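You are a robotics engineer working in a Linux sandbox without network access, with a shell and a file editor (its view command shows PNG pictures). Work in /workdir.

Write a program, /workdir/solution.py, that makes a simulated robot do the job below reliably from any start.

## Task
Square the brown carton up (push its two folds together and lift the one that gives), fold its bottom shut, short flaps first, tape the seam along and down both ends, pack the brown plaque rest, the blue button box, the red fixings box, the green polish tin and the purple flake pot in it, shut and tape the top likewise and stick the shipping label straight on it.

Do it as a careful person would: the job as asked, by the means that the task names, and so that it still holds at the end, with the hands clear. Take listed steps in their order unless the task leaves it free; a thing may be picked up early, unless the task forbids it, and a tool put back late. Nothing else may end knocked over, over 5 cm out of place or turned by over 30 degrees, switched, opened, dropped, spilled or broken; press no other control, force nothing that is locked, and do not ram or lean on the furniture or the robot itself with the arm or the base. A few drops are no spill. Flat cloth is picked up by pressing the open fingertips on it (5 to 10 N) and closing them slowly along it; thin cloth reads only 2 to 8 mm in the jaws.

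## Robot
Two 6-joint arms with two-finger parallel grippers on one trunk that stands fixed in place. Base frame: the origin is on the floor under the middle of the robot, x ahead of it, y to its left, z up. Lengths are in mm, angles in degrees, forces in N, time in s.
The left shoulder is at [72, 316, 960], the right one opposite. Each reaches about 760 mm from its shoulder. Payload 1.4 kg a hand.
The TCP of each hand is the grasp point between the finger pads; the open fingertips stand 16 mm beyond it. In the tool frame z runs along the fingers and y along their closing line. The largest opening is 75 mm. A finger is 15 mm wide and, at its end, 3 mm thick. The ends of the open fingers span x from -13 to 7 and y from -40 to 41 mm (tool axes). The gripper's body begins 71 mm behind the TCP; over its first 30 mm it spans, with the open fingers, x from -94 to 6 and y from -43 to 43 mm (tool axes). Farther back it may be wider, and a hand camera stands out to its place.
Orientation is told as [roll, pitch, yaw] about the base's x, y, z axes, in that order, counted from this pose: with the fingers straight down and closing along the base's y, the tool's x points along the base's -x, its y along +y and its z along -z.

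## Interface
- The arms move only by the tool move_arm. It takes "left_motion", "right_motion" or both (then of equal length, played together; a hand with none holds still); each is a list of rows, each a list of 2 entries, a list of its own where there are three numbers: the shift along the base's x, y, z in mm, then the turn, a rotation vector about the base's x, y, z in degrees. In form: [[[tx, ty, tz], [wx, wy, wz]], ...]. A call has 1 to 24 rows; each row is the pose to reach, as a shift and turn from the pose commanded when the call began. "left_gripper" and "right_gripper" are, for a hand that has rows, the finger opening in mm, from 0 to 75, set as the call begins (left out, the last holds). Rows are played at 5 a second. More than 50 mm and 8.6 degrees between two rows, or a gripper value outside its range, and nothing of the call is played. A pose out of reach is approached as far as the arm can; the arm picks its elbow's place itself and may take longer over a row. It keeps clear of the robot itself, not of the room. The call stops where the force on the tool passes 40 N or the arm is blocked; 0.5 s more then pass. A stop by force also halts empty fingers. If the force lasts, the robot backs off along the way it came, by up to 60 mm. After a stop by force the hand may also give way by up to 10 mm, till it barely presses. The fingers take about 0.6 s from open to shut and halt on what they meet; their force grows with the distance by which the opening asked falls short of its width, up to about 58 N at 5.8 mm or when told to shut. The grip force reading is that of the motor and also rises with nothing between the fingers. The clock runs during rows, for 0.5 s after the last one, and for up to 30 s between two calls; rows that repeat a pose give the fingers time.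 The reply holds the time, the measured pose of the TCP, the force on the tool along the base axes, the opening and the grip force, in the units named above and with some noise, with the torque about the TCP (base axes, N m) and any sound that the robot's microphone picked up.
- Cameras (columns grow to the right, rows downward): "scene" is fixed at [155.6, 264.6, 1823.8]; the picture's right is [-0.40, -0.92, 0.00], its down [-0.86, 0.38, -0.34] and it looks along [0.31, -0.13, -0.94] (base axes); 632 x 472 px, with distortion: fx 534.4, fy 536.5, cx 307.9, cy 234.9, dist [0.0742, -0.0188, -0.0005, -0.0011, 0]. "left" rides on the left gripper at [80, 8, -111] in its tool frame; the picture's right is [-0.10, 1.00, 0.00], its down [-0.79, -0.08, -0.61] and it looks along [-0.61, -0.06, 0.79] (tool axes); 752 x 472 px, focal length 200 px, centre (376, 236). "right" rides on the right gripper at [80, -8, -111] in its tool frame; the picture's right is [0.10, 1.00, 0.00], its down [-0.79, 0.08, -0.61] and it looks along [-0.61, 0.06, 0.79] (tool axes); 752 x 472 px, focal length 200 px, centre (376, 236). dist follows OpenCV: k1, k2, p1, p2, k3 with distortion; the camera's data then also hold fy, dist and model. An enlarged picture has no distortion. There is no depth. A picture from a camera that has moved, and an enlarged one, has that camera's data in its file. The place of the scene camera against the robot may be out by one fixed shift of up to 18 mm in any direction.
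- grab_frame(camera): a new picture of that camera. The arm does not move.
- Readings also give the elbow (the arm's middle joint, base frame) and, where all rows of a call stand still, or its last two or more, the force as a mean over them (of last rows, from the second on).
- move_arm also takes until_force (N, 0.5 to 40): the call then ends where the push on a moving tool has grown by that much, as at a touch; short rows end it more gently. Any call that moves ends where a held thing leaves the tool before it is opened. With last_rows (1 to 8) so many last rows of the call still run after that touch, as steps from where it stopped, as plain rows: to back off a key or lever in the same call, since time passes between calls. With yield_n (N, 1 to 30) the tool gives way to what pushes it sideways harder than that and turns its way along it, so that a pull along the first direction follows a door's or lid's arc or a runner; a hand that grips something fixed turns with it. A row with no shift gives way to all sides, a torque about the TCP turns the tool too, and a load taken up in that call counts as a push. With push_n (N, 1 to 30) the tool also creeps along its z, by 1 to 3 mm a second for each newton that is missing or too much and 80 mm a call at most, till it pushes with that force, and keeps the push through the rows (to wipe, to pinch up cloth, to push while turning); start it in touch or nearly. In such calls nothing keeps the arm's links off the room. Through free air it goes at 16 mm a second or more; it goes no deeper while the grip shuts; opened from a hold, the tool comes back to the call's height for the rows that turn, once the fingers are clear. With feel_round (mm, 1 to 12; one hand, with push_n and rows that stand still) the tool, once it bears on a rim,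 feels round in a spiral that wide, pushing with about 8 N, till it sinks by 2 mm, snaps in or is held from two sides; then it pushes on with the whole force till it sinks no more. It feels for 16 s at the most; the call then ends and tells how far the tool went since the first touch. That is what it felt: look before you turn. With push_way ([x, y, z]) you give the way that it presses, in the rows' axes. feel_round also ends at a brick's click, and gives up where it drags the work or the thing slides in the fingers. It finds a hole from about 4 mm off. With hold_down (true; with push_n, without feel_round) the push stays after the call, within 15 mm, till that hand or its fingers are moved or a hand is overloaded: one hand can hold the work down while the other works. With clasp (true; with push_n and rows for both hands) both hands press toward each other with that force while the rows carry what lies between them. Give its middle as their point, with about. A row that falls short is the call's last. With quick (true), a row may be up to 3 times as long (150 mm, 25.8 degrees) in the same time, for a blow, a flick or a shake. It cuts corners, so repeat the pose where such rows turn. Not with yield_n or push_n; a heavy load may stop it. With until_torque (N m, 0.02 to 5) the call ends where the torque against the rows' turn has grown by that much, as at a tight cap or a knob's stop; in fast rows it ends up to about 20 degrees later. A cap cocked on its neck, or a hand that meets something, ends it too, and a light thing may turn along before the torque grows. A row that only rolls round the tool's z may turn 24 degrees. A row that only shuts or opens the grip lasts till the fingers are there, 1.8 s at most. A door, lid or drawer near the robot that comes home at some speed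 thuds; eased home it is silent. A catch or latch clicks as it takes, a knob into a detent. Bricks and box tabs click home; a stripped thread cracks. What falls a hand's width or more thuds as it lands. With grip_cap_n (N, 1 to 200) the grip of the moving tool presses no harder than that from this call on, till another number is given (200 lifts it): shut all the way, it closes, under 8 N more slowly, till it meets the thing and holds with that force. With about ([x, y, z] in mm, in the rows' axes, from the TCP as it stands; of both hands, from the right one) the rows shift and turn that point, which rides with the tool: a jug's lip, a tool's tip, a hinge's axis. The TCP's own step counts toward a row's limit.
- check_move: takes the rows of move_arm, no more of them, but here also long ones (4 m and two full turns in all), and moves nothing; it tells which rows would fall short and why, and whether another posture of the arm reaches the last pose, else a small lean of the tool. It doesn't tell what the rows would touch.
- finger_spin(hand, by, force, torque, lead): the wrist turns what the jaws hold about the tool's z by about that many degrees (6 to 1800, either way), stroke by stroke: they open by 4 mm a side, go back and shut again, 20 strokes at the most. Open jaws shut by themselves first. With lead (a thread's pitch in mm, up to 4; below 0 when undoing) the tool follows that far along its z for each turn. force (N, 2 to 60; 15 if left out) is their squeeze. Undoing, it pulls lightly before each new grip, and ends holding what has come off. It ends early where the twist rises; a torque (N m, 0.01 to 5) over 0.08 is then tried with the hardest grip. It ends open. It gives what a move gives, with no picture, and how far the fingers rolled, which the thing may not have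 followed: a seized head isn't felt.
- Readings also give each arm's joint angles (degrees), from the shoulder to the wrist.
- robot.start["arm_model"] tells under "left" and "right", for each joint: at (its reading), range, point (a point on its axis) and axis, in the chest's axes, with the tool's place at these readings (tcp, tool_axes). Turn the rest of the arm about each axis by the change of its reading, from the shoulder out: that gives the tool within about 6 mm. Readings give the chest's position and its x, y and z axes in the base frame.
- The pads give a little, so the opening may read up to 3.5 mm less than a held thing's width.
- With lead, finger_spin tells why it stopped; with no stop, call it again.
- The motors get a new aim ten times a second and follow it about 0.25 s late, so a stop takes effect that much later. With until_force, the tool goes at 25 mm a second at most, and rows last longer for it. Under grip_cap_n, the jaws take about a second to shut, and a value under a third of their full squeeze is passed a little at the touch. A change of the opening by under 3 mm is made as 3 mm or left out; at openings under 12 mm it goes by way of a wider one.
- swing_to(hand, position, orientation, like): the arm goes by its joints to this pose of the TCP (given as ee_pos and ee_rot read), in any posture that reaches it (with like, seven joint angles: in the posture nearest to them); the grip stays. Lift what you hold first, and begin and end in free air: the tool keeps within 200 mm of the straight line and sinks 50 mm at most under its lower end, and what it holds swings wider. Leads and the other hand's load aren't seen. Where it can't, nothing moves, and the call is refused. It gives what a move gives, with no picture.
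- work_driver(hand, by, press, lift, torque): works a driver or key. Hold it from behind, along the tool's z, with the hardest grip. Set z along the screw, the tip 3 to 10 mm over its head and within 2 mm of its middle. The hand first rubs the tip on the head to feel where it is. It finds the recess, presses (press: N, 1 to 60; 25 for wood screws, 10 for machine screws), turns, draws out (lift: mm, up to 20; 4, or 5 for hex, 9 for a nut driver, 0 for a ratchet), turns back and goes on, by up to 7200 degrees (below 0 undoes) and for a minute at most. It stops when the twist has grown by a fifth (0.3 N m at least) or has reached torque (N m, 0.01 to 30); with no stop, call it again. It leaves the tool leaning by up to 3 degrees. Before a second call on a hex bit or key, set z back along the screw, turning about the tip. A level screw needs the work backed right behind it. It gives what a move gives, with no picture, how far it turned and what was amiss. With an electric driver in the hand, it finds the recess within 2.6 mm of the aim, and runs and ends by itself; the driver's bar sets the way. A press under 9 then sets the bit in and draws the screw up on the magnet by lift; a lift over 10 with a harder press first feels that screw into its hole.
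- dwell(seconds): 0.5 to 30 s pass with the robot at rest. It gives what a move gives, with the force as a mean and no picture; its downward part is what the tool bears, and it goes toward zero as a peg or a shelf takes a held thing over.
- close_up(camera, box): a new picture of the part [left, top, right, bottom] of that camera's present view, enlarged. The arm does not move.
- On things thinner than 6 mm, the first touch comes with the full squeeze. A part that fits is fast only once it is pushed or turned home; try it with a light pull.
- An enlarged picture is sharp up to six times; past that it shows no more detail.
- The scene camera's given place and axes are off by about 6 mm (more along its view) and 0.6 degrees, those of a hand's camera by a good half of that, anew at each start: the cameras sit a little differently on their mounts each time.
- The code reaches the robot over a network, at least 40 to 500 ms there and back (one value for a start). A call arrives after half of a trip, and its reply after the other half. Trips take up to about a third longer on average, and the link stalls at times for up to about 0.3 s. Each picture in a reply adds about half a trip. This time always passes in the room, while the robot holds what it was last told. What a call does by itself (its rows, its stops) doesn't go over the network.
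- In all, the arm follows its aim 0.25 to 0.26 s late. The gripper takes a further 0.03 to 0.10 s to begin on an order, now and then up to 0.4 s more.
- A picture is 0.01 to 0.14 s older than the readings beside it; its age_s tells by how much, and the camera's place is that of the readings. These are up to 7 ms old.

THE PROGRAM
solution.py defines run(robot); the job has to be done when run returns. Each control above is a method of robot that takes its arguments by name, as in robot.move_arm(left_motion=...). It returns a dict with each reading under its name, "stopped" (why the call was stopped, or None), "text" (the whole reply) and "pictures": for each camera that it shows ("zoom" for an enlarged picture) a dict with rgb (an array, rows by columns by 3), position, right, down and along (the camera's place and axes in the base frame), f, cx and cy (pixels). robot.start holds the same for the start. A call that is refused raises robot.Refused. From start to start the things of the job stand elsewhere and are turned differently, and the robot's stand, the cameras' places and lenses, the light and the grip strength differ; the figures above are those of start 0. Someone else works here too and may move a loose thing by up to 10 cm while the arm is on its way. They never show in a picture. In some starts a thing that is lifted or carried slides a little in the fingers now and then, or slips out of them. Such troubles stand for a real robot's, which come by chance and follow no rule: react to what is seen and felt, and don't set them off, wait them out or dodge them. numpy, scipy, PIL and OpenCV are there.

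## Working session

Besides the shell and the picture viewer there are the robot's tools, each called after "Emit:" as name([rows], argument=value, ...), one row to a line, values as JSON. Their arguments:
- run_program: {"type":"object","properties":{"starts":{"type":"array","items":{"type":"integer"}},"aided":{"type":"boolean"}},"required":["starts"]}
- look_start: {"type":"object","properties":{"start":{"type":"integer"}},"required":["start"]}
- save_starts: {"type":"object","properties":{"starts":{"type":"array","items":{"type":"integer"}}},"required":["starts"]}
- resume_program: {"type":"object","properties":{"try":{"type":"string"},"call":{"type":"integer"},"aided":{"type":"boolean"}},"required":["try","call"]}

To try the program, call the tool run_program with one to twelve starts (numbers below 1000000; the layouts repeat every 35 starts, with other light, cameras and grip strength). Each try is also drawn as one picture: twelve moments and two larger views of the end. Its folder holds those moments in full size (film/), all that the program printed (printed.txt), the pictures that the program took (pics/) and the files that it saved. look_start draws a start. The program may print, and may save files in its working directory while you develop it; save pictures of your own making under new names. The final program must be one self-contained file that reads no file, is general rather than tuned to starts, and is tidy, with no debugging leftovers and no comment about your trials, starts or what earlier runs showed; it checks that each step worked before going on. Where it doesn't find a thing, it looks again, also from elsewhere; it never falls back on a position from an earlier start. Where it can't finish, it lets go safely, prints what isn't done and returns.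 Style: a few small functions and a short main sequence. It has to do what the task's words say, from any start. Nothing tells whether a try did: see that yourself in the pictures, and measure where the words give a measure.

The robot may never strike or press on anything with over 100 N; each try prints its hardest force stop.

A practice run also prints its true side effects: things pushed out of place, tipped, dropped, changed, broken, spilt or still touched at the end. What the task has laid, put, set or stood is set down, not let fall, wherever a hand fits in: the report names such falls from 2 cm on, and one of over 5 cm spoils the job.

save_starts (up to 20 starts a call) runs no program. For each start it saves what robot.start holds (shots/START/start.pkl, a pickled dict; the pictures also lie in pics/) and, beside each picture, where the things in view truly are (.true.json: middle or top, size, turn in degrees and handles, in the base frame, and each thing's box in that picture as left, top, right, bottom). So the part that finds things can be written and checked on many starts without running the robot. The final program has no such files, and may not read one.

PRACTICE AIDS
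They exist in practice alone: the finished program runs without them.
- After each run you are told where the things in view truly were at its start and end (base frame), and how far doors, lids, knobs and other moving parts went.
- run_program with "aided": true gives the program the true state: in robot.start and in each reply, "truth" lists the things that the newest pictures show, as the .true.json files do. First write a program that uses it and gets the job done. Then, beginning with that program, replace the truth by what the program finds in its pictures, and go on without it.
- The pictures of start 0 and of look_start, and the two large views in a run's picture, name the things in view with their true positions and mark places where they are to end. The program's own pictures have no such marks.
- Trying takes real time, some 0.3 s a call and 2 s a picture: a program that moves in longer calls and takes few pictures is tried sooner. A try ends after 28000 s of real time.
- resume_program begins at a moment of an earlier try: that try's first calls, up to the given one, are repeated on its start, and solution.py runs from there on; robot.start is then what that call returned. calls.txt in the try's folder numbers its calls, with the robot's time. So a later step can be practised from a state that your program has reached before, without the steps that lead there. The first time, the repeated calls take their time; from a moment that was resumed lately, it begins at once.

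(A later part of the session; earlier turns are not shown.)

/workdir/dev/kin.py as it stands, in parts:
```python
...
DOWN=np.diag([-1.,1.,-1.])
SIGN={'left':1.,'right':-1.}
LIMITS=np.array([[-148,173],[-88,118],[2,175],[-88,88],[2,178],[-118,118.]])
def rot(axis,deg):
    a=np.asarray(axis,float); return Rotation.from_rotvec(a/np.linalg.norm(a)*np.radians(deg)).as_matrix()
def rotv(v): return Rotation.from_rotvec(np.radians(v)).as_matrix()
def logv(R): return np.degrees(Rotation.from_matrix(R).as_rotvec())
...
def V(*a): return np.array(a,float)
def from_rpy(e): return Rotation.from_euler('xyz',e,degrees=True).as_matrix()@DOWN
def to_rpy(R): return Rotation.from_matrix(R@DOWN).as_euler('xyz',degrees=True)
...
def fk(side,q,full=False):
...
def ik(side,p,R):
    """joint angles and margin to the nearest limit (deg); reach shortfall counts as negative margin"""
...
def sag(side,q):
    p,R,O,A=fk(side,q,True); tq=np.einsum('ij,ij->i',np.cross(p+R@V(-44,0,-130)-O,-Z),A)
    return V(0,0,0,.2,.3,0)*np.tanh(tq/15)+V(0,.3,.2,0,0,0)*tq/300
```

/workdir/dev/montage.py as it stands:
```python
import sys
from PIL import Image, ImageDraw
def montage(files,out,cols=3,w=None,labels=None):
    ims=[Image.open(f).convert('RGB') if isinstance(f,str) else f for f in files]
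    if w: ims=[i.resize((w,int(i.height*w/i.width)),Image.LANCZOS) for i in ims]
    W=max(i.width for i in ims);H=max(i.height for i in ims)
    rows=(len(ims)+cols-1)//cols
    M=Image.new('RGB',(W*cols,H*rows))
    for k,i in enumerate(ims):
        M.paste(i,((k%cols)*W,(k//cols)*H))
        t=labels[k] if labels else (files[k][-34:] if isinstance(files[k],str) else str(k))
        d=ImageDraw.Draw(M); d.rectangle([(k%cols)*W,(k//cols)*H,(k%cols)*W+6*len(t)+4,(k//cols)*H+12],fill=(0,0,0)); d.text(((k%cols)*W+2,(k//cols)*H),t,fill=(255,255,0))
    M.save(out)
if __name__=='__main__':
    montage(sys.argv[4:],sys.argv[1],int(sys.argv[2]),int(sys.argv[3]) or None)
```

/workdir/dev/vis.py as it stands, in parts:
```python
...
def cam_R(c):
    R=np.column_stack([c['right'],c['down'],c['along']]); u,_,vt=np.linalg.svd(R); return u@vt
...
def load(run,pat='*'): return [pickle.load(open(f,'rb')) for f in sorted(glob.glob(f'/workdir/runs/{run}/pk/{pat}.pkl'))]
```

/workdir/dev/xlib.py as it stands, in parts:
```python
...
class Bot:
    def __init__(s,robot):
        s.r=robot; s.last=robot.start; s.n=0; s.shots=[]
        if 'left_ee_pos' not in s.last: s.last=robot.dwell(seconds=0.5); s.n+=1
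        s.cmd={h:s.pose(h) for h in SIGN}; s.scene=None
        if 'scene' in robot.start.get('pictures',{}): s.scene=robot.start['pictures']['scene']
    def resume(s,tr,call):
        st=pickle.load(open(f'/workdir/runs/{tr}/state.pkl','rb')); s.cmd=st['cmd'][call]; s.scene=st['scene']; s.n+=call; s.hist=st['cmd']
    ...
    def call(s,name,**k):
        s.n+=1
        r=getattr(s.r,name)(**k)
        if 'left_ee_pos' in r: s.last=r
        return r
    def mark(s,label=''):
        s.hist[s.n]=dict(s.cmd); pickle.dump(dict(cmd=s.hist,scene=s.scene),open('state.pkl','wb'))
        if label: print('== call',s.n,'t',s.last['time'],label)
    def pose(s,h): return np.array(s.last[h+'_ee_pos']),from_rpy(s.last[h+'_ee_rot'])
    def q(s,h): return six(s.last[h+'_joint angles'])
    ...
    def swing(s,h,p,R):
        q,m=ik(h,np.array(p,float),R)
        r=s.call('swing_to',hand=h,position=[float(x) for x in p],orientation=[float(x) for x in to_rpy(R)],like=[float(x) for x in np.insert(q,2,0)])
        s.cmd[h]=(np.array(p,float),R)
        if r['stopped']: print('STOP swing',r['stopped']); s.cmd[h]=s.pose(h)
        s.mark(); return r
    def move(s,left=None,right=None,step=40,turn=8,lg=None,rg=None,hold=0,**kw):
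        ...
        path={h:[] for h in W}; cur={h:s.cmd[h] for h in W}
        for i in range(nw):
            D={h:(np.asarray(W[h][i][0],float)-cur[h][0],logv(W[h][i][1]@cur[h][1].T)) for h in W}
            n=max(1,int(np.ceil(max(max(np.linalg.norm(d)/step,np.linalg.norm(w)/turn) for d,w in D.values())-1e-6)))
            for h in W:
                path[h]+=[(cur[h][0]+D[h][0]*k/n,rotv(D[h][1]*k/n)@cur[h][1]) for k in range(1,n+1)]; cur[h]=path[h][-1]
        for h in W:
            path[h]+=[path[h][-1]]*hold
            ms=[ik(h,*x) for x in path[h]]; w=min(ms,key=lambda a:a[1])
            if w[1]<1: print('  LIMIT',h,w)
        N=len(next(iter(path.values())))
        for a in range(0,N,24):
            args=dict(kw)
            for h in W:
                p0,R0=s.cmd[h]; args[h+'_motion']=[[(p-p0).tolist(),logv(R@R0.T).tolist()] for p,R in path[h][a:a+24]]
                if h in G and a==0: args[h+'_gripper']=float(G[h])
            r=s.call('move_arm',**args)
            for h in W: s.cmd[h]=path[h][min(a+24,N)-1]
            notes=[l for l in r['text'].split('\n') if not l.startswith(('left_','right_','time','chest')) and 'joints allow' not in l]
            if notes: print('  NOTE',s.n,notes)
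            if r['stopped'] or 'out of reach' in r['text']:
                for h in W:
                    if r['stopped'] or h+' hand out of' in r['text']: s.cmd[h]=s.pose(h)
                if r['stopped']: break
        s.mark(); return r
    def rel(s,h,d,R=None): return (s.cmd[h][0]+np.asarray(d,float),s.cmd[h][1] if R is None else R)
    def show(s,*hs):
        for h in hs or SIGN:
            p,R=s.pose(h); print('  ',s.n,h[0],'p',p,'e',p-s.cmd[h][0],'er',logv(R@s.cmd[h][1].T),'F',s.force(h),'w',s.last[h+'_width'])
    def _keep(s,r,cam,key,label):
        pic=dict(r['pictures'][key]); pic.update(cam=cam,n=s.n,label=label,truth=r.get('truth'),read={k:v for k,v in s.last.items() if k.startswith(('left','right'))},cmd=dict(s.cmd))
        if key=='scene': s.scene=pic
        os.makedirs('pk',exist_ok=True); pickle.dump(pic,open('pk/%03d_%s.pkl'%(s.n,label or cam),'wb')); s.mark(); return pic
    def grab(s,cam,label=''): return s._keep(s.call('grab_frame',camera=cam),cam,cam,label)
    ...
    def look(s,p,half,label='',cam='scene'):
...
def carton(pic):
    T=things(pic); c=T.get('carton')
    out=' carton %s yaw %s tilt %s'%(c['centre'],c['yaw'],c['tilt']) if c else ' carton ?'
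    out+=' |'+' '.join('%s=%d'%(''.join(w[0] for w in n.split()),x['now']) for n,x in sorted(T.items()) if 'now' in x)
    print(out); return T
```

```bash
cd /workdir; python3 - <<'E'
s=open('dev/xlib.py').read()
s=s.replace('''    def __init__(s,robot):
        s.r=robot;''','''    def __init__(s,robot,cal):
        import sys; sys.stdout=open('log.txt','w',buffering=1)
        s.cal=pickle.load(open(f'/workdir/dev/cal_{cal}.pkl','rb')); s.off={'left':s.cal['x'][:6],'right':s.cal['x'][12:18]}; s.WR=rot(Z,s.cal['yaw']); s.Wt=s.cal['t']
        s.r=robot;''')
s=s.replace('''    def pose(s,h): return np.array(s.last[h+'_ee_pos']),from_rpy(s.last[h+'_ee_rot'])''','''    def raw(s,h): return np.array(s.last[h+'_ee_pos']),from_rpy(s.last[h+'_ee_rot'])
    def pose(s,h):
        q=s.q(h); p,R=fk(h,q+s.off[h]+sag(h,q)); return s.WR@p+s.Wt,s.WR@R
    def joints(s,h,p,R):
        q,m=ik(h,s.WR.T@(np.asarray(p,float)-s.Wt),s.WR.T@R); q=q-s.off[h]-sag(h,q)
        return q,min((q-LIMITS[:,0]).min(),(LIMITS[:,1]-q).min(),q[2]-15)
    def order(s,h,p,R): return fk(h,s.joints(h,p,R)[0])''')
s=s.replace('''        q,m=ik(h,np.array(p,float),R)
        r=s.call('swing_to',hand=h,position=[float(x) for x in p],orientation=[float(x) for x in to_rpy(R)]''','''        q,m=s.joints(h,p,R); po,Ro=fk(h,q)
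        if m<1: print('  LIMIT swing',h,q,m)
        r=s.call('swing_to',hand=h,position=[float(x) for x in po],orientation=[float(x) for x in to_rpy(Ro)]''')
s=s.replace("ms=[ik(h,*x) for","ms=[s.joints(h,*x) for")
s=s.replace("p0,R0=s.cmd[h]; args[h+'_motion']=[[(p-p0).tolist(),logv(R@R0.T).tolist()] for p,R in path[h][a:a+24]]","p0,R0=s.order(h,*s.cmd[h]); args[h+'_motion']=[[(p-p0).tolist(),logv(R@R0.T).tolist()] for p,R in [s.order(h,*x) for x in path[h][a:a+24]]]")
s=s.replace("pic.update(cam=cam,","pic.update(true={h:s.pose(h) for h in SIGN},cam=cam,")
s=s.replace("        if key=='scene': s.scene=pic\n","""        from vis import cam_R
        x=s.cal['x']
        if cam=='scene': t=s.WR@(pic['position']+x[24:27])+s.Wt; R=s.WR@rotv(x[27:30])@cam_R(pic)
        else:
            y=x[:12] if cam=='left' else x[12:24]; p0,R0=s.raw(cam); p1,R1=s.pose(cam); dR=R1@rotv(y[6:9])@R0.T; t=p1+R1@y[9:12]+dR@(pic['position']-p0); R=dR@cam_R(pic)
        pic.update(position=t,right=R[:,0],down=R[:,1],along=R[:,2])
        if key=='scene': s.scene=pic
""")
s+='''
def tip(p,R,off=(0,0,16)): return np.asarray(p,float)-R@np.asarray(off,float),R
PARK={h:fk(h,V(-70,-20,100,70,90,0)) for h in SIGN}
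'''
open('dev/xlib.py','w').write(s)
E
cat > dev/sh.py <<'E'
import sys,glob,os,pickle
sys.path.insert(0,'/workdir/dev')
from montage import *
# usage: sh.py [run|-] cols width [pattern...]
run=sys.argv[1]
if run=='-': run=os.path.basename(sorted(glob.glob('/workdir/runs/*'))[-1])
fs=sorted(set(f for p in (sys.argv[4:] or ['*']) for f in glob.glob(f'/workdir/runs/{run}/pk/{p}.pkl')))
montage([Image.fromarray(pickle.load(open(f,'rb'))['rgb']) for f in fs],'/workdir/view/m1.png',int(sys.argv[2]),int(sys.argv[3]) or None,[os.path.basename(f)[:-4] for f in fs])
E
cat > L <<'E'
#!/bin/bash
d=$(ls -d /workdir/runs/* | tail -1); echo $d; cat $d/log.txt; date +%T
E
chmod +x L
cat > solution.py <<'E'
import sys; sys.path.insert(0,'/workdir/dev')
from xlib import *
def run(robot):
    b=Bot(robot,29); b.grab('scene')
    c=V(428,80,740); Rc=rot(Z,5); ex,ey=Rc[:,0],Rc[:,1]
    see=lambda l='': carton(b.look(c-ey*60+Z*70,240,l))
    A=c+120*ey; D=c-120*ey+3*Z; C=D-170*ey
    RL=Rc@rot(X,-35)@DOWN; RR=Rc@rot(X,20)@DOWN
    b.move(left=tip(A+15*ey+Z*80,RL),right=tip(C-15*ey+Z*100,RR),lg=0,rg=0)
    b.move(left=tip(A+15*ey+Z*4,RL),right=tip(C-15*ey+Z*1,RR),step=20); b.show(); see()
    b.move(left=tip(A+3*ey+Z*4,RL),right=tip(C+3*ey+Z*1,RR),step=5); b.show(); see(); b.grab('left'); b.grab('right')
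    arc=lambda a,r: tip(D+r*(-ey*np.cos(np.radians(a))+Z*np.sin(np.radians(a))),RR)
    for a0,a1 in ((0,12),(12,40),(40,70),(70,88)):
        b.move(right=[arc(a,167-min(a,30)*.4) for a in np.linspace(a0,a1,7)[1:]]); b.show(); see()
    b.mark('square')
    b.move(right=[arc(a,155) for a in np.linspace(88,60,7)[1:]]); b.show(); see()
    b.move(right=[arc(a,155) for a in np.linspace(60,30,7)[1:]]); b.show(); see()
    b.call('dwell',seconds=5); see()
E
```

```text
(no output)
```

Emit:
run_program(starts=[29], aided=true)

```text
start 29: the program ran to its end; ended at 27 s after 22 calls; force stops 0; side effects: carton left is still touched; picture: runs/006_start29/film.png
truly, at the start (base frame, mm): brown carton middle [428.0, 80.0, 742.0], turned -85.0 degrees; brown plaque rest middle [417.0, 469.0, 767.0], turned 58.0 degrees; brown carton inside top [383.0, 76.0, 828.0], turned -85.0 degrees; blue button box middle [598.0, 305.0, 769.0], turned 58.0 degrees; red fixings box middle [570.0, 422.0, 770.0], turned 58.0 degrees; green polish tin middle [460.0, 396.0, 766.0], turned 58.0 degrees; purple flake pot middle [512.0, 334.0, 774.0], turned 58.0 degrees; shipping label middle [463.0, -480.0, 830.0], turned -92.0 degrees; label feeder middle [489.0, -481.0, 792.0], turned -92.0 degrees; packing board middle [510.0, -410.0, 747.0], turned -92.0 degrees; red tape gun middle [511.0, -325.0, 784.0], turned -2.0 degrees; brown carton right bottom flap middle [357.0, -133.0, 745.0], turned to -0.0 degrees (shut 90.0, open 0.0); brown carton back bottom flap middle [350.0, -98.0, 752.0], turned to 0.0 degrees (shut 90.0, open 0.0); brown carton right wall middle [447.0, -125.0, 745.0], turned to 2.0 degrees (shut 90.0, open 0.0); brown carton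 back wall middle [444.0, -89.0, 752.0], turned to 178.0 degrees (shut 90.0, open 0.0); order board middle [522.0, 392.0, 747.0], turned 58.0 degrees
truly, at the end (base frame, mm): brown carton middle [427.0, 84.0, 742.0], turned -85.0 degrees; brown plaque rest middle [417.0, 469.0, 767.0], turned 58.0 degrees; brown carton inside top [383.0, 80.0, 828.0], turned -85.0 degrees; blue button box middle [598.0, 305.0, 769.0], turned 58.0 degrees; red fixings box middle [570.0, 422.0, 770.0], turned 58.0 degrees; green polish tin middle [460.0, 396.0, 766.0], turned 58.0 degrees; purple flake pot middle [512.0, 334.0, 774.0], turned 58.0 degrees; shipping label middle [463.0, -480.0, 830.0], turned -92.0 degrees; brown carton left wall middle [424.0, 119.0, 749.0], turned to 2.0 degrees (shut 90.0, open 0.0); brown carton right wall middle [446.0, -120.0, 745.0], turned to 2.0 degrees (shut 90.0, open 0.0); brown carton back wall middle [443.0, -85.0, 752.0], turned to 178.0 degrees (shut 90.0, open 0.0); brown carton left top flap middle [513.0, 128.0, 749.0], turned to 0.0 degrees (shut 90.0, open 0.0); brown carton left bottom flap middle [334.0, 111.0, 749.0], turned to 0.0 degrees (shut 90.0, open 0.0); brown carton right bottom flap middle [357.0, -128.0, 745.0], turned to -0.0 degrees (shut 90.0, open 0.0); brown carton back bottom flap middle [350.0, -94.0, 752.0], turned to 0.1 degrees (shut 90.0, open 0.0); brown carton front top flap middle [521.0, 93.0, 742.0], turned to 0.0 degrees (shut 90.0, open 0.0)
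truly, parts that move: brown carton right bottom flap turns from 90 (shut) to 0 (open) degrees: -0 at the start, -0 to -0 on the way, -0 at the end; brown carton back bottom flap turns from 90 (shut) to 0 (open) degrees: 0 at the start, 0 to 0.1 on the way, 0.1 at the end; brown carton right wall turns from 90 (shut) to 0 (open) degrees: 2 at the start, 2 to 2 on the way, 2 at the end; brown carton back wall turns from 90 (shut) to 0 (open) degrees: 178 at the start, 178 to 178 on the way, 178 at the end; brown carton left wall turns from 90 (shut) to 0 (open) degrees: 2 at the start, 2 to 2 on the way, 2 at the end; brown carton left top flap turns from 90 (shut) to 0 (open) degrees: 0 at the start, 0 to 0 on the way, 0 at the end; brown carton left bottom flap turns from 90 (shut) to 0 (open) degrees: 0 at the start, 0 to 0 on the way, 0 at the end; brown carton front top flap turns from 90 (shut) to 0 (open) degrees: 0 at the start, 0 to 0 on the way, 0 at the end
```

```bash
cd /workdir; ./L; python3 dev/sh.py - 4 420
```

```text
/workdir/runs/006_start29
   3 l p [411.8 226.4 757.5] e [-3.7  2.8  0.4] er [ 0.7  0.6 -0. ] F [-0.4 -0.2  0.8] w 0.0
   3 r p [ 453.1 -230.9  762.2] e [-2.  -1.6  3.2] er [-0.2  0.7  0.4] F [-0.8  1.1  1.3] w 0.0
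 carton [428.0, 80.0, 742.0] yaw -85.0 tilt 0 |bbf=0 bw=178 lbf=0 ltf=0 lw=2 rbf=0 rw=2
   5 l p [415.7 213.3 756.9] e [-0.8  1.6 -0.2] er [ 0.6 -0.1 -0.3] F [-1.3  0.4  0.7] w 0.0
   5 r p [ 453.6 -214.   758.5] e [ 0.1 -2.7 -0.5] er [-0.2  0.   0.7] F [ 2.7 -0.6  0.5] w 0.0
 carton [428.0, 80.0, 742.0] yaw -85.0 tilt 0 |bbf=0 bw=178 lbf=0 ltf=0 lw=2 rbf=0 rw=2
   9 l p [415.9 212.6 756.9] e [-0.6  0.9 -0.2] er [ 0.5 -0.1 -0.2] F [0.2 1.6 0.8] w 0.0
   9 r p [ 452.8 -204.1  788.2] e [ 0.1 -1.1 -3.5] er [-0.3 -0.   0.6] F [ 0.5  0.5 -1.6] w 0.0
 carton [427.0, 84.0, 742.0] yaw -85.0 tilt 0 |bbf=0 bw=178 lbf=0 ltf=0 lw=2 rbf=0 rw=2
   11 l p [415.2 212.5 756.7] e [-1.3  0.9 -0.4] er [ 0.5  0.  -0.2] F [-0.4  0.5  1.2] w 0.0
   11 r p [ 450.5 -164.6  853.9] e [ 1.2 -1.3 -3.7] er [-0.1 -0.1  0.8] F [ 0.2  0.3 -0.7] w 0.0
 carton [427.0, 84.0, 742.0] yaw -85.0 tilt 0 |bbf=0 bw=178 ftf=0 lbf=0 ltf=0 lw=2 rbf=0 rw=2
   13 l p [414.9 212.5 756.2] e [-1.6  0.9 -0.9] er [ 0.5  0.1 -0.2] F [-0.5  0.9  0.6] w 0.0
   13 r p [447.1 -99.1 904.4] e [ 3.6 -1.3  0.7] er [ 0.6 -0.7  0.7] F [-4.7 -1.1 -1. ] w 0.0
 carton [427.0, 84.0, 742.0] yaw -85.0 tilt 0 |bbf=0 bw=178 fbf=0 ftf=0 lbf=0 ltf=0 lw=2 rw=2
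   15 l p [414.9 212.5 756.2] e [-1.6  0.9 -0.9] er [ 0.5  0.1 -0.2] F [0.3 0.3 1.1] w 0.0
   15 r p [439.8 -51.  913.9] e [ 0.4 -0.6  1. ] er [ 0.7 -0.2  0.6] F [-4.2 -1.9 -0.8] w 0.0
 carton [427.0, 84.0, 742.0] yaw -85.0 tilt 0 |bbf=0 bw=178 fbf=0 ftf=0 lbf=0 ltf=0 lw=2 rw=2
== call 16 t 16.2 square
   17 l p [414.9 212.5 756.2] e [-1.6  0.9 -0.9] er [ 0.5  0.1 -0.2] F [-1.   0.1  0.2] w 0.0
   17 r p [ 443.6 -123.3  890.6] e [-2.1 -1.1 -1.7] er [-0.5  1.2 -0.8] F [ 3.8  1.1 -0.4] w 0.0
 carton [427.0, 84.0, 742.0] yaw -85.0 tilt 0 |bw=178 fbf=0 ftf=0 lbf=0 ltf=0 lw=2 rbf=0 rw=2
   19 l p [414.9 212.5 756.2] e [-1.6  0.9 -0.9] er [ 0.5  0.1 -0.2] F [-0.5  1.1 -0.3] w 0.0
   19 r p [ 447.8 -179.7  838.1] e [-2.8 -1.   2.6] er [-0.7  0.4 -0.7] F [-0.2  1.   0.9] w 0.0
 carton [427.0, 84.0, 742.0] yaw -85.0 tilt 0 |bbf=0 bw=178 ftf=0 lbf=0 ltf=0 lw=2 rbf=0 rw=2
 carton [427.0, 84.0, 742.0] yaw -85.0 tilt 0 |bbf=0 bw=178 ftf=0 lbf=0 ltf=0 lw=2 rbf=0 rw=2
08:34:20
```

View /workdir/view/m1.png

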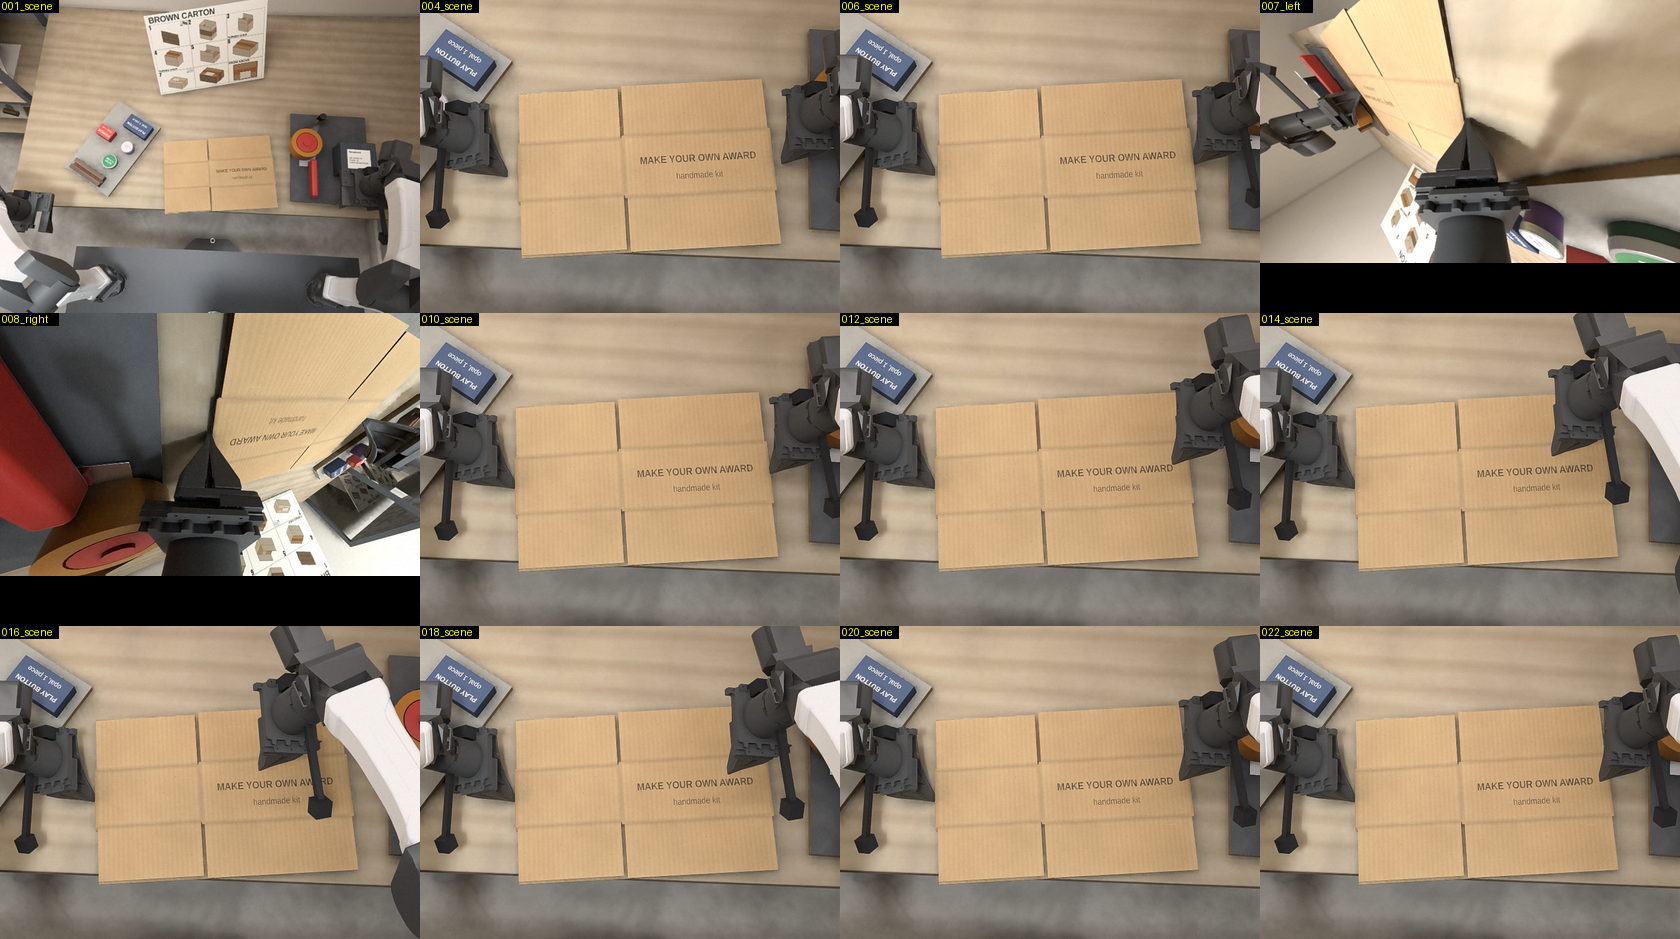

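```bash
cd /workdir; cat > solution.py <<'E'
import sys; sys.path.insert(0,'/workdir/dev')
from xlib import *
def run(robot):
    b=Bot(robot,29); b.grab('scene')
    c=V(428,80,740); Rc=rot(Z,5); ex,ey=Rc[:,0],Rc[:,1]
    see=lambda l='': carton(b.look(c-ey*30+Z*70,180,l))
    A=c+120*ey; D=c-120*ey+3*Z; C=D-170*ey
    RL=Rc@rot(X,-35)@DOWN; RR=Rc@rot(X,20)@DOWN
    b.move(left=tip(A+15*ey+Z*80,RL),right=tip(C-15*ey+Z*100,RR),lg=0,rg=0)
    b.move(left=tip(A+15*ey+Z*3,RL),right=tip(C-15*ey+Z*0,RR),step=20); b.show()
    b.move(left=tip(A-4*ey+Z*3,RL),right=tip(C+8*ey+Z*0,RR),step=5); b.show(); see()
    arc=lambda a,r: tip(D+r*(-ey*np.cos(np.radians(a))+Z*np.sin(np.radians(a))),RR)
    for a0,a1 in ((0,12),(12,40),(40,70),(70,88)):
        b.move(right=[arc(a,160-min(a,30)*.3) for a in np.linspace(a0,a1,7)[1:]]); b.show(); see()
    b.grab('left'); b.grab('right')
    b.mark('square')
    b.move(right=[arc(a,151) for a in np.linspace(88,60,7)[1:]]); b.show(); see()
    b.move(right=[arc(a,151) for a in np.linspace(60,30,7)[1:]]); b.show(); see()
    b.call('dwell',seconds=5); see()
E
```

```text
(no output)
```

Emit:
run_program(starts=[29], aided=true)

```text
start 29: the program ran to its end; ended at 27 s after 21 calls; force stops 0; side effects: carton is still touched; carton right is still touched; picture: runs/007_start29/film.png
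truly, at the start (base frame, mm): brown carton middle [428.0, 80.0, 742.0], turned -85.0 degrees; brown plaque rest middle [417.0, 469.0, 767.0], turned 58.0 degrees; brown carton inside top [383.0, 76.0, 828.0], turned -85.0 degrees; blue button box middle [598.0, 305.0, 769.0], turned 58.0 degrees; red fixings box middle [570.0, 422.0, 770.0], turned 58.0 degrees; green polish tin middle [460.0, 396.0, 766.0], turned 58.0 degrees; purple flake pot middle [512.0, 334.0, 774.0], turned 58.0 degrees; shipping label middle [463.0, -480.0, 830.0], turned -92.0 degrees; label feeder middle [489.0, -481.0, 792.0], turned -92.0 degrees; packing board middle [510.0, -410.0, 747.0], turned -92.0 degrees; red tape gun middle [511.0, -325.0, 784.0], turned -2.0 degrees; brown carton right bottom flap middle [357.0, -133.0, 745.0], turned to -0.0 degrees (shut 90.0, open 0.0); brown carton back bottom flap middle [350.0, -98.0, 752.0], turned to 0.0 degrees (shut 90.0, open 0.0); brown carton right wall middle [447.0, -125.0, 745.0], turned to 2.0 degrees (shut 90.0, open 0.0); brown carton back wall middle [444.0, -89.0, 752.0], turned to 178.0 degrees (shut 90.0, open 0.0); order board middle [522.0, 392.0, 747.0], turned 58.0 degrees
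truly, at the end (base frame, mm): brown carton middle [428.0, 81.0, 742.0], turned -86.0 degrees; brown plaque rest middle [417.0, 469.0, 767.0], turned 58.0 degrees; brown carton inside top [383.0, 77.0, 828.0], turned -86.0 degrees; blue button box middle [598.0, 305.0, 769.0], turned 58.0 degrees; red fixings box middle [570.0, 422.0, 770.0], turned 58.0 degrees; green polish tin middle [460.0, 396.0, 766.0], turned 58.0 degrees; purple flake pot middle [512.0, 334.0, 774.0], turned 58.0 degrees; shipping label middle [463.0, -480.0, 830.0], turned -92.0 degrees; brown carton right wall middle [442.0, -108.0, 793.0], turned to 36.9 degrees (shut 90.0, open 0.0); brown carton left wall middle [424.0, 134.0, 796.0], turned to 36.9 degrees (shut 90.0, open 0.0); brown carton right bottom flap middle [352.0, -115.0, 793.0], turned to -0.0 degrees (shut 90.0, open 0.0); brown carton left top flap middle [513.0, 140.0, 796.0], turned to 0.0 degrees (shut 90.0, open 0.0); brown carton right top flap middle [532.0, -101.0, 793.0], turned to -0.0 degrees (shut 90.0, open 0.0); brown carton left bottom flap middle [334.0, 127.0, 796.0], turned to 0.0 degrees (shut 90.0, open 0.0); brown carton back wall middle [438.0, -55.0, 848.0], turned to 143.1 degrees (shut 90.0, open 0.0); brown carton back bottom flap middle [344.0, -62.0, 848.0], turned to 0.0 degrees (shut 90.0, open 0.0)
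truly, parts that move: brown carton right bottom flap turns from 90 (shut) to 0 (open) degrees: -0 at the start, -0 to -0 on the way, -0 at the end; brown carton back bottom flap turns from 90 (shut) to 0 (open) degrees: 0 at the start, 0 to 0 on the way, 0 at the end; brown carton right wall turns from 90 (shut) to 0 (open) degrees: 2 at the start, 2 to 84.7 on the way, 36.9 at the end; brown carton back wall turns from 90 (shut) to 0 (open) degrees: 178 at the start, 95.3 to 178 on the way, 143.1 at the end; brown carton left wall turns from 90 (shut) to 0 (open) degrees: 2 at the start, 2 to 84.7 on the way, 36.9 at the end; brown carton left top flap turns from 90 (shut) to 0 (open) degrees: 0 at the start, 0 to 0 on the way, 0 at the end; brown carton left bottom flap turns from 90 (shut) to 0 (open) degrees: 0 at the start, 0 to 0 on the way, 0 at the end; brown carton front top flap turns from 90 (shut) to 0 (open) degrees: 0 at the start, 0 to 0 on the way, 0 at the end
```

```bash
cd /workdir; ./L; python3 dev/sh.py - 4 420
```

```text
/workdir/runs/007_start29
   3 l p [412.1 226.4 756.8] e [-3.3  2.8  0.7] er [ 0.7  0.5 -0. ] F [-0.3 -0.2  0.9] w 0.0
   3 r p [ 453.4 -229.7  761.5] e [-1.7 -0.4  3.5] er [-0.   0.6  0.6] F [-1.4  1.9  2.8] w 0.0
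   4 l p [415.1 207.9 755.2] e [-2.   3.2 -0.9] er [ 0.7  0.1 -0.5] F [-0.5  4.3  1.7] w 0.0
   4 r p [ 452.8 -212.1  756.9] e [-0.3 -5.8 -1.2] er [-0.9  0.2  0.7] F [-1.5 -2.3  1.4] w 0.0
 carton [428.0, 81.0, 742.0] yaw -85.0 tilt 0 |bbf=0 bw=178 lbf=0 ltf=0 lw=2 rbf=0 rw=2
   6 l p [415.1 208.1 755.1] e [-2.   3.4 -1. ] er [ 0.8  0.1 -0.4] F [-0.1  5.2  3.3] w 0.0
   6 r p [ 453.5 -209.5  783.8] e [  1.3 -12.1  -6.7] er [-3.2 -0.6  1.3] F [ 4.2 -5.4 -1.5] w 0.0
 carton [428.0, 81.0, 749.0] yaw -85.0 tilt 4 |bbf=0 bw=178 lbf=0 ltf=0 lw=2 rbf=0 rw=2
   8 l p [414.8 208.7 755.3] e [-2.3  4.  -0.8] er [ 1.1  0.3 -0.3] F [-0.4  7.2  5.4] w 0.0
   8 r p [ 453.5 -195.4  844.9] e [  4.5 -35.2 -10.2] er [-8.7 -1.7  2.2] F [  1.6 -14.4   1.1] w 0.0
 carton [428.0, 85.0, 767.0] yaw -84.0 tilt 12 |bbf=0 bw=178 ftf=0 lbf=0 ltf=0 lw=2 rbf=0 rw=2
   10 l p [414.  212.9 754. ] e [-3.1  8.2 -2.1] er [ 2.4  0.7 -0. ] F [-0.9  8.   5.2] w 0.0
   10 r p [ 446.6 -107.7  898.7] e [  3.2 -11.3  -1.2] er [-2.5 -0.8  0.8] F [-4.3 -3.7  0.6] w 0.0
 carton [428.0, 86.0, 742.0] yaw -84.0 tilt 0 |bbf=0 bw=112 lbf=0 ltf=0 lw=67 rbf=0 rtf=0 rw=67
   12 l p [414.  212.9 754. ] e [-3.1  8.2 -2.1] er [ 2.4  0.7 -0. ] F [0.4 6.9 5.5] w 0.0
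   12 r p [440.2 -57.4 908.5] e [ 0.8 -7.2 -0.4] er [-1.2 -0.6  0.6] F [-4.2 -3.7 -0.5] w 0.0
 carton [427.0, 85.0, 744.0] yaw -85.0 tilt 0 |bbf=0 bw=95 lbf=0 ltf=0 lw=84 rbf=0 rtf=0 rw=84
== call 15 t 15.5 square
   16 l p [417.  209.2 754.4] e [-0.1  4.5 -1.7] er [ 1.8 -0.3 -0.4] F [-0.6  1.9  1.1] w 0.0
   16 r p [ 443.7 -123.8  886.3] e [-1.8 -3.6 -2.5] er [-1.5  0.9 -0.6] F [ 5.8  0.6 -0.2] w 0.0
 carton [429.0, 81.0, 743.0] yaw -86.0 tilt 0 |bbf=0 bw=117 lbf=0 ltf=0 lw=62 rbf=0 rtf=0 rw=62
   18 l p [417.4 208.4 754.8] e [ 0.3  3.7 -1.3] er [ 1.5 -0.4 -0.4] F [-0.9  1.5  1.2] w 0.0
   18 r p [ 445.  -178.3  836.4] e [-5.3 -3.   2.8] er [-1.2  0.8 -0.5] F [-0.6 -2.5  2.7] w 0.0
 carton [428.0, 81.0, 742.0] yaw -86.0 tilt 0 |bbf=0 bw=142 lbf=0 ltf=0 lw=37 rbf=0 rtf=0 rw=37
 carton [428.0, 81.0, 742.0] yaw -86.0 tilt 0 |bbf=0 bw=143 lbf=0 ltf=0 lw=36 rbf=0 rtf=0 rw=36
08:35:38
```

View /workdir/view/m1.png

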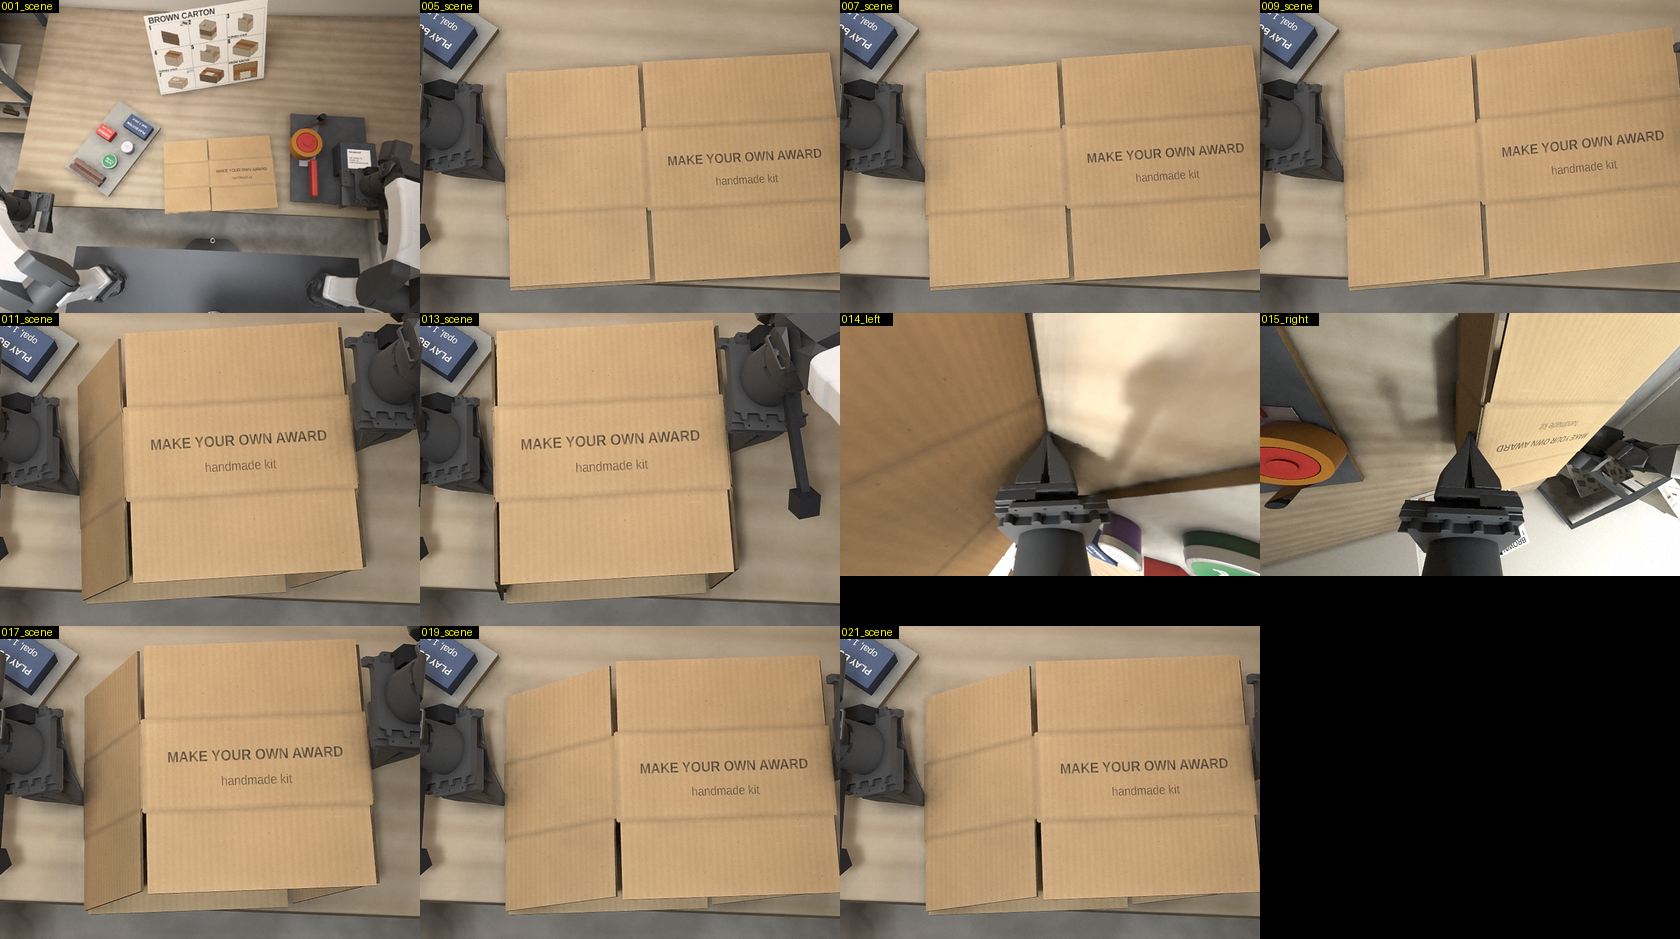

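```bash
cd /workdir; cat > solution.py <<'E'
import sys; sys.path.insert(0,'/workdir/dev')
from xlib import *
def run(robot):
    b=Bot(robot,29); b.resume('007_start29',15)
    c=V(428,80,740); Rc=rot(Z,5); ex,ey=Rc[:,0],Rc[:,1]
    see=lambda l='': carton(b.look(c+ey*30+Z*70,180,l))
    b.move(left=b.rel('left',-90*ey),right=b.rel('right',-90*ey),step=15); c=c-90*ey
    A=c+120*ey; D=c-120*ey+3*Z; C=D-170*ey
    RL=Rc@rot(X,-58)@DOWN; RR=Rc@rot(X,20)@DOWN
    b.move(left=tip(A-4*ey+Z*5,RL)); b.show(); see()
    arc=lambda a,r: tip(D+r*(-ey*np.cos(np.radians(a))+Z*np.sin(np.radians(a))),RR)
    for a0,a1 in ((88,105),(105,120),(120,130),(130,100),(100,80),(80,60)):
        b.move(right=[arc(a,151) for a in np.linspace(a0,a1,7)[1:]]); b.show(); see()
    b.call('dwell',seconds=5); see()
E
```

```text
(no output)
```

Emit:
resume_program(try="007_start29", call=15, aided=true)

```text
start 29: the program ran to its end; ended at 39 s after 17 calls; force stops 2, the hardest at 40 N; side effects: none; picture: runs/008_start29/film.png
truly, at the start (base frame, mm): brown carton middle [428.0, 80.0, 742.0], turned -85.0 degrees; brown plaque rest middle [417.0, 469.0, 767.0], turned 58.0 degrees; brown carton inside top [383.0, 76.0, 828.0], turned -85.0 degrees; blue button box middle [598.0, 305.0, 769.0], turned 58.0 degrees; red fixings box middle [570.0, 422.0, 770.0], turned 58.0 degrees; green polish tin middle [460.0, 396.0, 766.0], turned 58.0 degrees; purple flake pot middle [512.0, 334.0, 774.0], turned 58.0 degrees; shipping label middle [463.0, -480.0, 830.0], turned -92.0 degrees; label feeder middle [489.0, -481.0, 792.0], turned -92.0 degrees; packing board middle [510.0, -410.0, 747.0], turned -92.0 degrees; red tape gun middle [511.0, -325.0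, 784.0], turned -2.0 degrees; brown carton right bottom flap middle [357.0, -133.0, 745.0], turned to -0.0 degrees (shut 90.0, open 0.0); brown carton back bottom flap middle [350.0, -98.0, 752.0], turned to 0.0 degrees (shut 90.0, open 0.0); brown carton right wall middle [447.0, -125.0, 745.0], turned to 2.0 degrees (shut 90.0, open 0.0); brown carton back wall middle [444.0, -89.0, 752.0], turned to 178.0 degrees (shut 90.0, open 0.0); order board middle [522.0, 392.0, 747.0], turned 58.0 degrees
truly, at the end (base frame, mm): brown carton middle [430.0, 70.0, 742.0], turned -85.0 degrees; brown plaque rest middle [417.0, 469.0, 767.0], turned 58.0 degrees; brown carton inside top [385.0, 66.0, 828.0], turned -85.0 degrees; blue button box middle [598.0, 305.0, 769.0], turned 58.0 degrees; red fixings box middle [570.0, 422.0, 770.0], turned 58.0 degrees; green polish tin middle [460.0, 396.0, 766.0], turned 58.0 degrees; purple flake pot middle [512.0, 334.0, 774.0], turned 58.0 degrees; shipping label middle [463.0, -480.0, 830.0], turned -92.0 degrees; brown carton left wall middle [425.0, 121.0, 793.0], turned to 34.5 degrees (shut 90.0, open 0.0); brown carton left top flap middle [515.0, 128.0, 793.0], turned to 0.0 degrees (shut 90.0, open 0.0); brown carton left bottom flap middle [336.0, 113.0, 793.0], turned to 0.0 degrees (shut 90.0, open 0.0); brown carton right wall middle [446.0, -121.0, 790.0], turned to 34.5 degrees (shut 90.0, open 0.0); brown carton back wall middle [442.0, -70.0, 842.0], turned to 145.5 degrees (shut 90.0, open 0.0); brown carton front top flap middle [523.0, 78.0, 742.0], turned to 0.4 degrees (shut 90.0, open 0.0); brown carton right bottom flap middle [357.0, -128.0, 790.0], turned to -0.0 degrees (shut 90.0, open 0.0); brown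 carton front bottom flap middle [336.0, 62.0, 742.0], turned to 0.1 degrees (shut 90.0, open 0.0)
truly, parts that move: brown carton right bottom flap turns from 90 (shut) to 0 (open) degrees: -0 at the start, -0 to -0 on the way, -0 at the end; brown carton back bottom flap turns from 90 (shut) to 0 (open) degrees: 0 at the start, 0 to 0 on the way, 0 at the end; brown carton right wall turns from 90 (shut) to 0 (open) degrees: 2 at the start, 2 to 98.6 on the way, 34.5 at the end; brown carton back wall turns from 90 (shut) to 0 (open) degrees: 178 at the start, 81.4 to 178 on the way, 145.5 at the end; brown carton left wall turns from 90 (shut) to 0 (open) degrees: 2 at the start, 2 to 98.6 on the way, 34.5 at the end; brown carton left top flap turns from 90 (shut) to 0 (open) degrees: 0 at the start, 0 to 0 on the way, 0 at the end; brown carton left bottom flap turns from 90 (shut) to 0 (open) degrees: 0 at the start, 0 to 0 on the way, 0 at the end; brown carton front top flap turns from 90 (shut) to 0 (open) degrees: 0 at the start, 0 to 0.4 on the way, 0.4 at the end
```

```bash
cd /workdir; ./L; tail -3 $(ls -d /workdir/runs/* | tail -1)/calls.txt; python3 dev/sh.py - 4 400
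```

```text
/workdir/runs/008_start29
  NOTE 16 ['stops so far: 1, the hardest at 40 N', 'stopped in row 3 (left hand): the force on the tool passed its limit at 40 N (the readings are from after the stop); the commanded pose is now the measured one']
  NOTE 17 ['stops so far: 2, the hardest at 40 N', 'stopped in row 3 (left hand): the force on the tool passed its limit at 40 N (the readings are from after the stop); the commanded pose is now the measured one']
   17 l p [417.4 198.8 754.1] e [0. 0. 0.] er [0. 0. 0.] F [3.7 3.2 1.2] w 0.0
   17 r p [438.8 -68.3 905.3] e [-0.1 -0.7 -0.5] er [-0.6 -0.1 -0.2] F [ 1.  -0.9  0. ] w 0.0
 carton [429.0, 69.0, 743.0] yaw -85.0 tilt 0 |bbf=0 bw=93 lbf=0 ltf=0 lw=86 rbf=0 rtf=0 rw=86
  NOTE 19 ['stops so far: 2, the hardest at 40 N']
   19 l p [417.1 199.  754. ] e [-0.3  0.2 -0.1] er [0.1 0.1 0. ] F [2.7 1.6 0.8] w 0.0
   19 r p [ 441.3 -100.7  903.1] e [-2.1 -5.  -0.8] er [-1.4 -0.1  0.3] F [-4.7 -2.7 -0.5] w 0.0
 carton [429.0, 69.0, 743.0] yaw -85.0 tilt 0 |bbf=0 bw=105 lbf=0 ltf=0 lw=74 rbf=0 rtf=0 rw=74
  NOTE 21 ['stops so far: 2, the hardest at 40 N']
   21 l p [417.5 199.2 753.8] e [ 0.   0.5 -0.3] er [ 0.2 -0.   0. ] F [2.1 1.9 1.2] w 0.0
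   21 r p [437.5 -64.4 890.3] e [-2.7 -5.   1.5] er [-1.1  0.2  0.4] F [-2.8 -4.1  0.1] w 0.0
 carton [429.0, 69.0, 742.0] yaw -85.0 tilt 0 |bbf=0 bw=91 lbf=0 ltf=0 lw=88 rbf=0 rtf=0 rw=88
  NOTE 23 ['stops so far: 2, the hardest at 40 N']
   23 l p [417.5 199.2 753.8] e [ 0.   0.5 -0.3] er [ 0.2 -0.   0. ] F [2.1 2.2 1.3] w 0.0
   23 r p [435.9 -42.8 874.7] e [-2.4 -4.9  1. ] er [-1.   0.4  0.4] F [-4.  -3.2  0.7] w 0.0
 carton [429.0, 69.0, 743.0] yaw -85.0 tilt 0 |bw=81 ftf=0 lbf=0 ltf=0 lw=98 rbf=0 rtf=0 rw=98
  NOTE 25 ['stops so far: 2, the hardest at 40 N']
   25 l p [417.5 199.2 753.8] e [ 0.   0.5 -0.3] er [ 0.2 -0.   0. ] F [1.8 2.  1.9] w 0.0
   25 r p [ 446.2 -108.5  902.9] e [ 1.7  0.  -3.9] er [-1.3 -0.4 -0.9] F [ 4.8  1.1 -0.9] w 0.0
 carton [430.0, 69.0, 747.0] yaw -85.0 tilt 2 |bbf=0 bw=110 lbf=0 ltf=0 lw=69 rbf=0 rtf=0 rw=69
  NOTE 27 ['stops so far: 2, the hardest at 40 N']
   27 l p [417.8 199.5 754.1] e [0.4 0.7 0. ] er [ 0.3 -0.1  0. ] F [2.  1.5 2. ] w 0.0
   27 r p [ 449.9 -161.6  903.7] e [ 0.9 -0.8 -3.1] er [-1.1 -0.3 -0.9] F [4.3 0.8 0.3] w 0.0
 carton [430.0, 70.0, 742.0] yaw -85.0 tilt 0 |bbf=0 btf=0 bw=145 lbf=0 ltf=0 lw=34 rbf=0 rw=34
  NOTE 29 ['stops so far: 2, the hardest at 40 N']
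   29 l p [417.1 199.5 753.9] e [-0.3  0.7 -0.2] er [ 0.3 -0.   0. ] F [1.1 1.4 2.2] w 0.0
   29 r p [ 452.4 -211.5  891.2] e [-0.9 -1.6  2.4] er [-1.1 -0.1 -0.9] F [0.1 0.4 1.4] w 0.0
 carton [430.0, 70.0, 742.0] yaw -85.0 tilt 0 |bw=145 fbf=0 ftf=0 lbf=0 ltf=0 lw=34 rbf=0 rw=34
 carton [430.0, 70.0, 742.0] yaw -85.0 tilt 0 |bw=145 fbf=0 ftf=0 lbf=0 ltf=0 lw=34 rbf=0 rw=34
08:36:54
30 33.0 s close_up
31 39.0 s dwell
32 39.2 s close_up
```

View /workdir/view/m1.png

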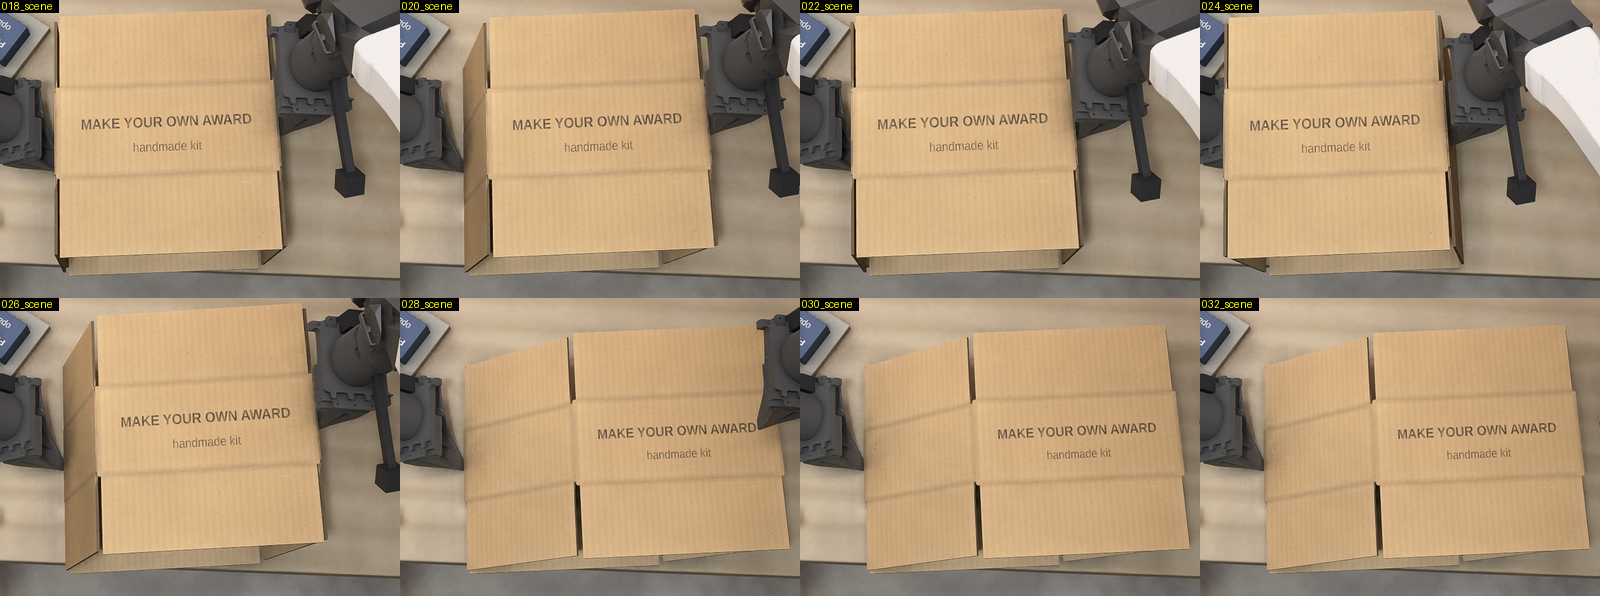

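```bash
cd /workdir; sed -i "s/and 'joints allow' not in l\]/and 'joints allow' not in l and 'stops so far' not in l]/" dev/xlib.py; cat > solution.py <<'E'
import sys; sys.path.insert(0,'/workdir/dev')
from xlib import *
def run(robot):
    b=Bot(robot,29); b.resume('007_start29',15)
    c=V(428,80,740); Rc=rot(Z,5); ex,ey=Rc[:,0],Rc[:,1]
    see=lambda l='': carton(b.look(c+ey*30+Z*70,180,l))
    b.move(left=b.rel('left',8*ey+8*Z),step=4); b.show(); see()
    b.move(left=b.rel('left',-98*ey),right=b.rel('right',-90*ey),step=15); c=c-90*ey
    A=c+120*ey; D=c-120*ey+3*Z; C=D-170*ey
    RL=Rc@rot(X,-60)@DOWN; RR=Rc@rot(X,20)@DOWN
    b.move(left=tip(A-1*ey+Z*12,RL)); b.show(); see(); b.mark('shifted')
    arc=lambda a,r: tip(D+r*(-ey*np.cos(np.radians(a))+Z*np.sin(np.radians(a))),RR)
    for a0,a1 in ((88,105),(105,120),(120,130),(130,100),(100,80),(80,60),(60,40)):
        b.move(right=[arc(a,151) for a in np.linspace(a0,a1,7)[1:]]); b.show(); see()
    b.call('dwell',seconds=5); see()
E
```

```text
(no output)
```

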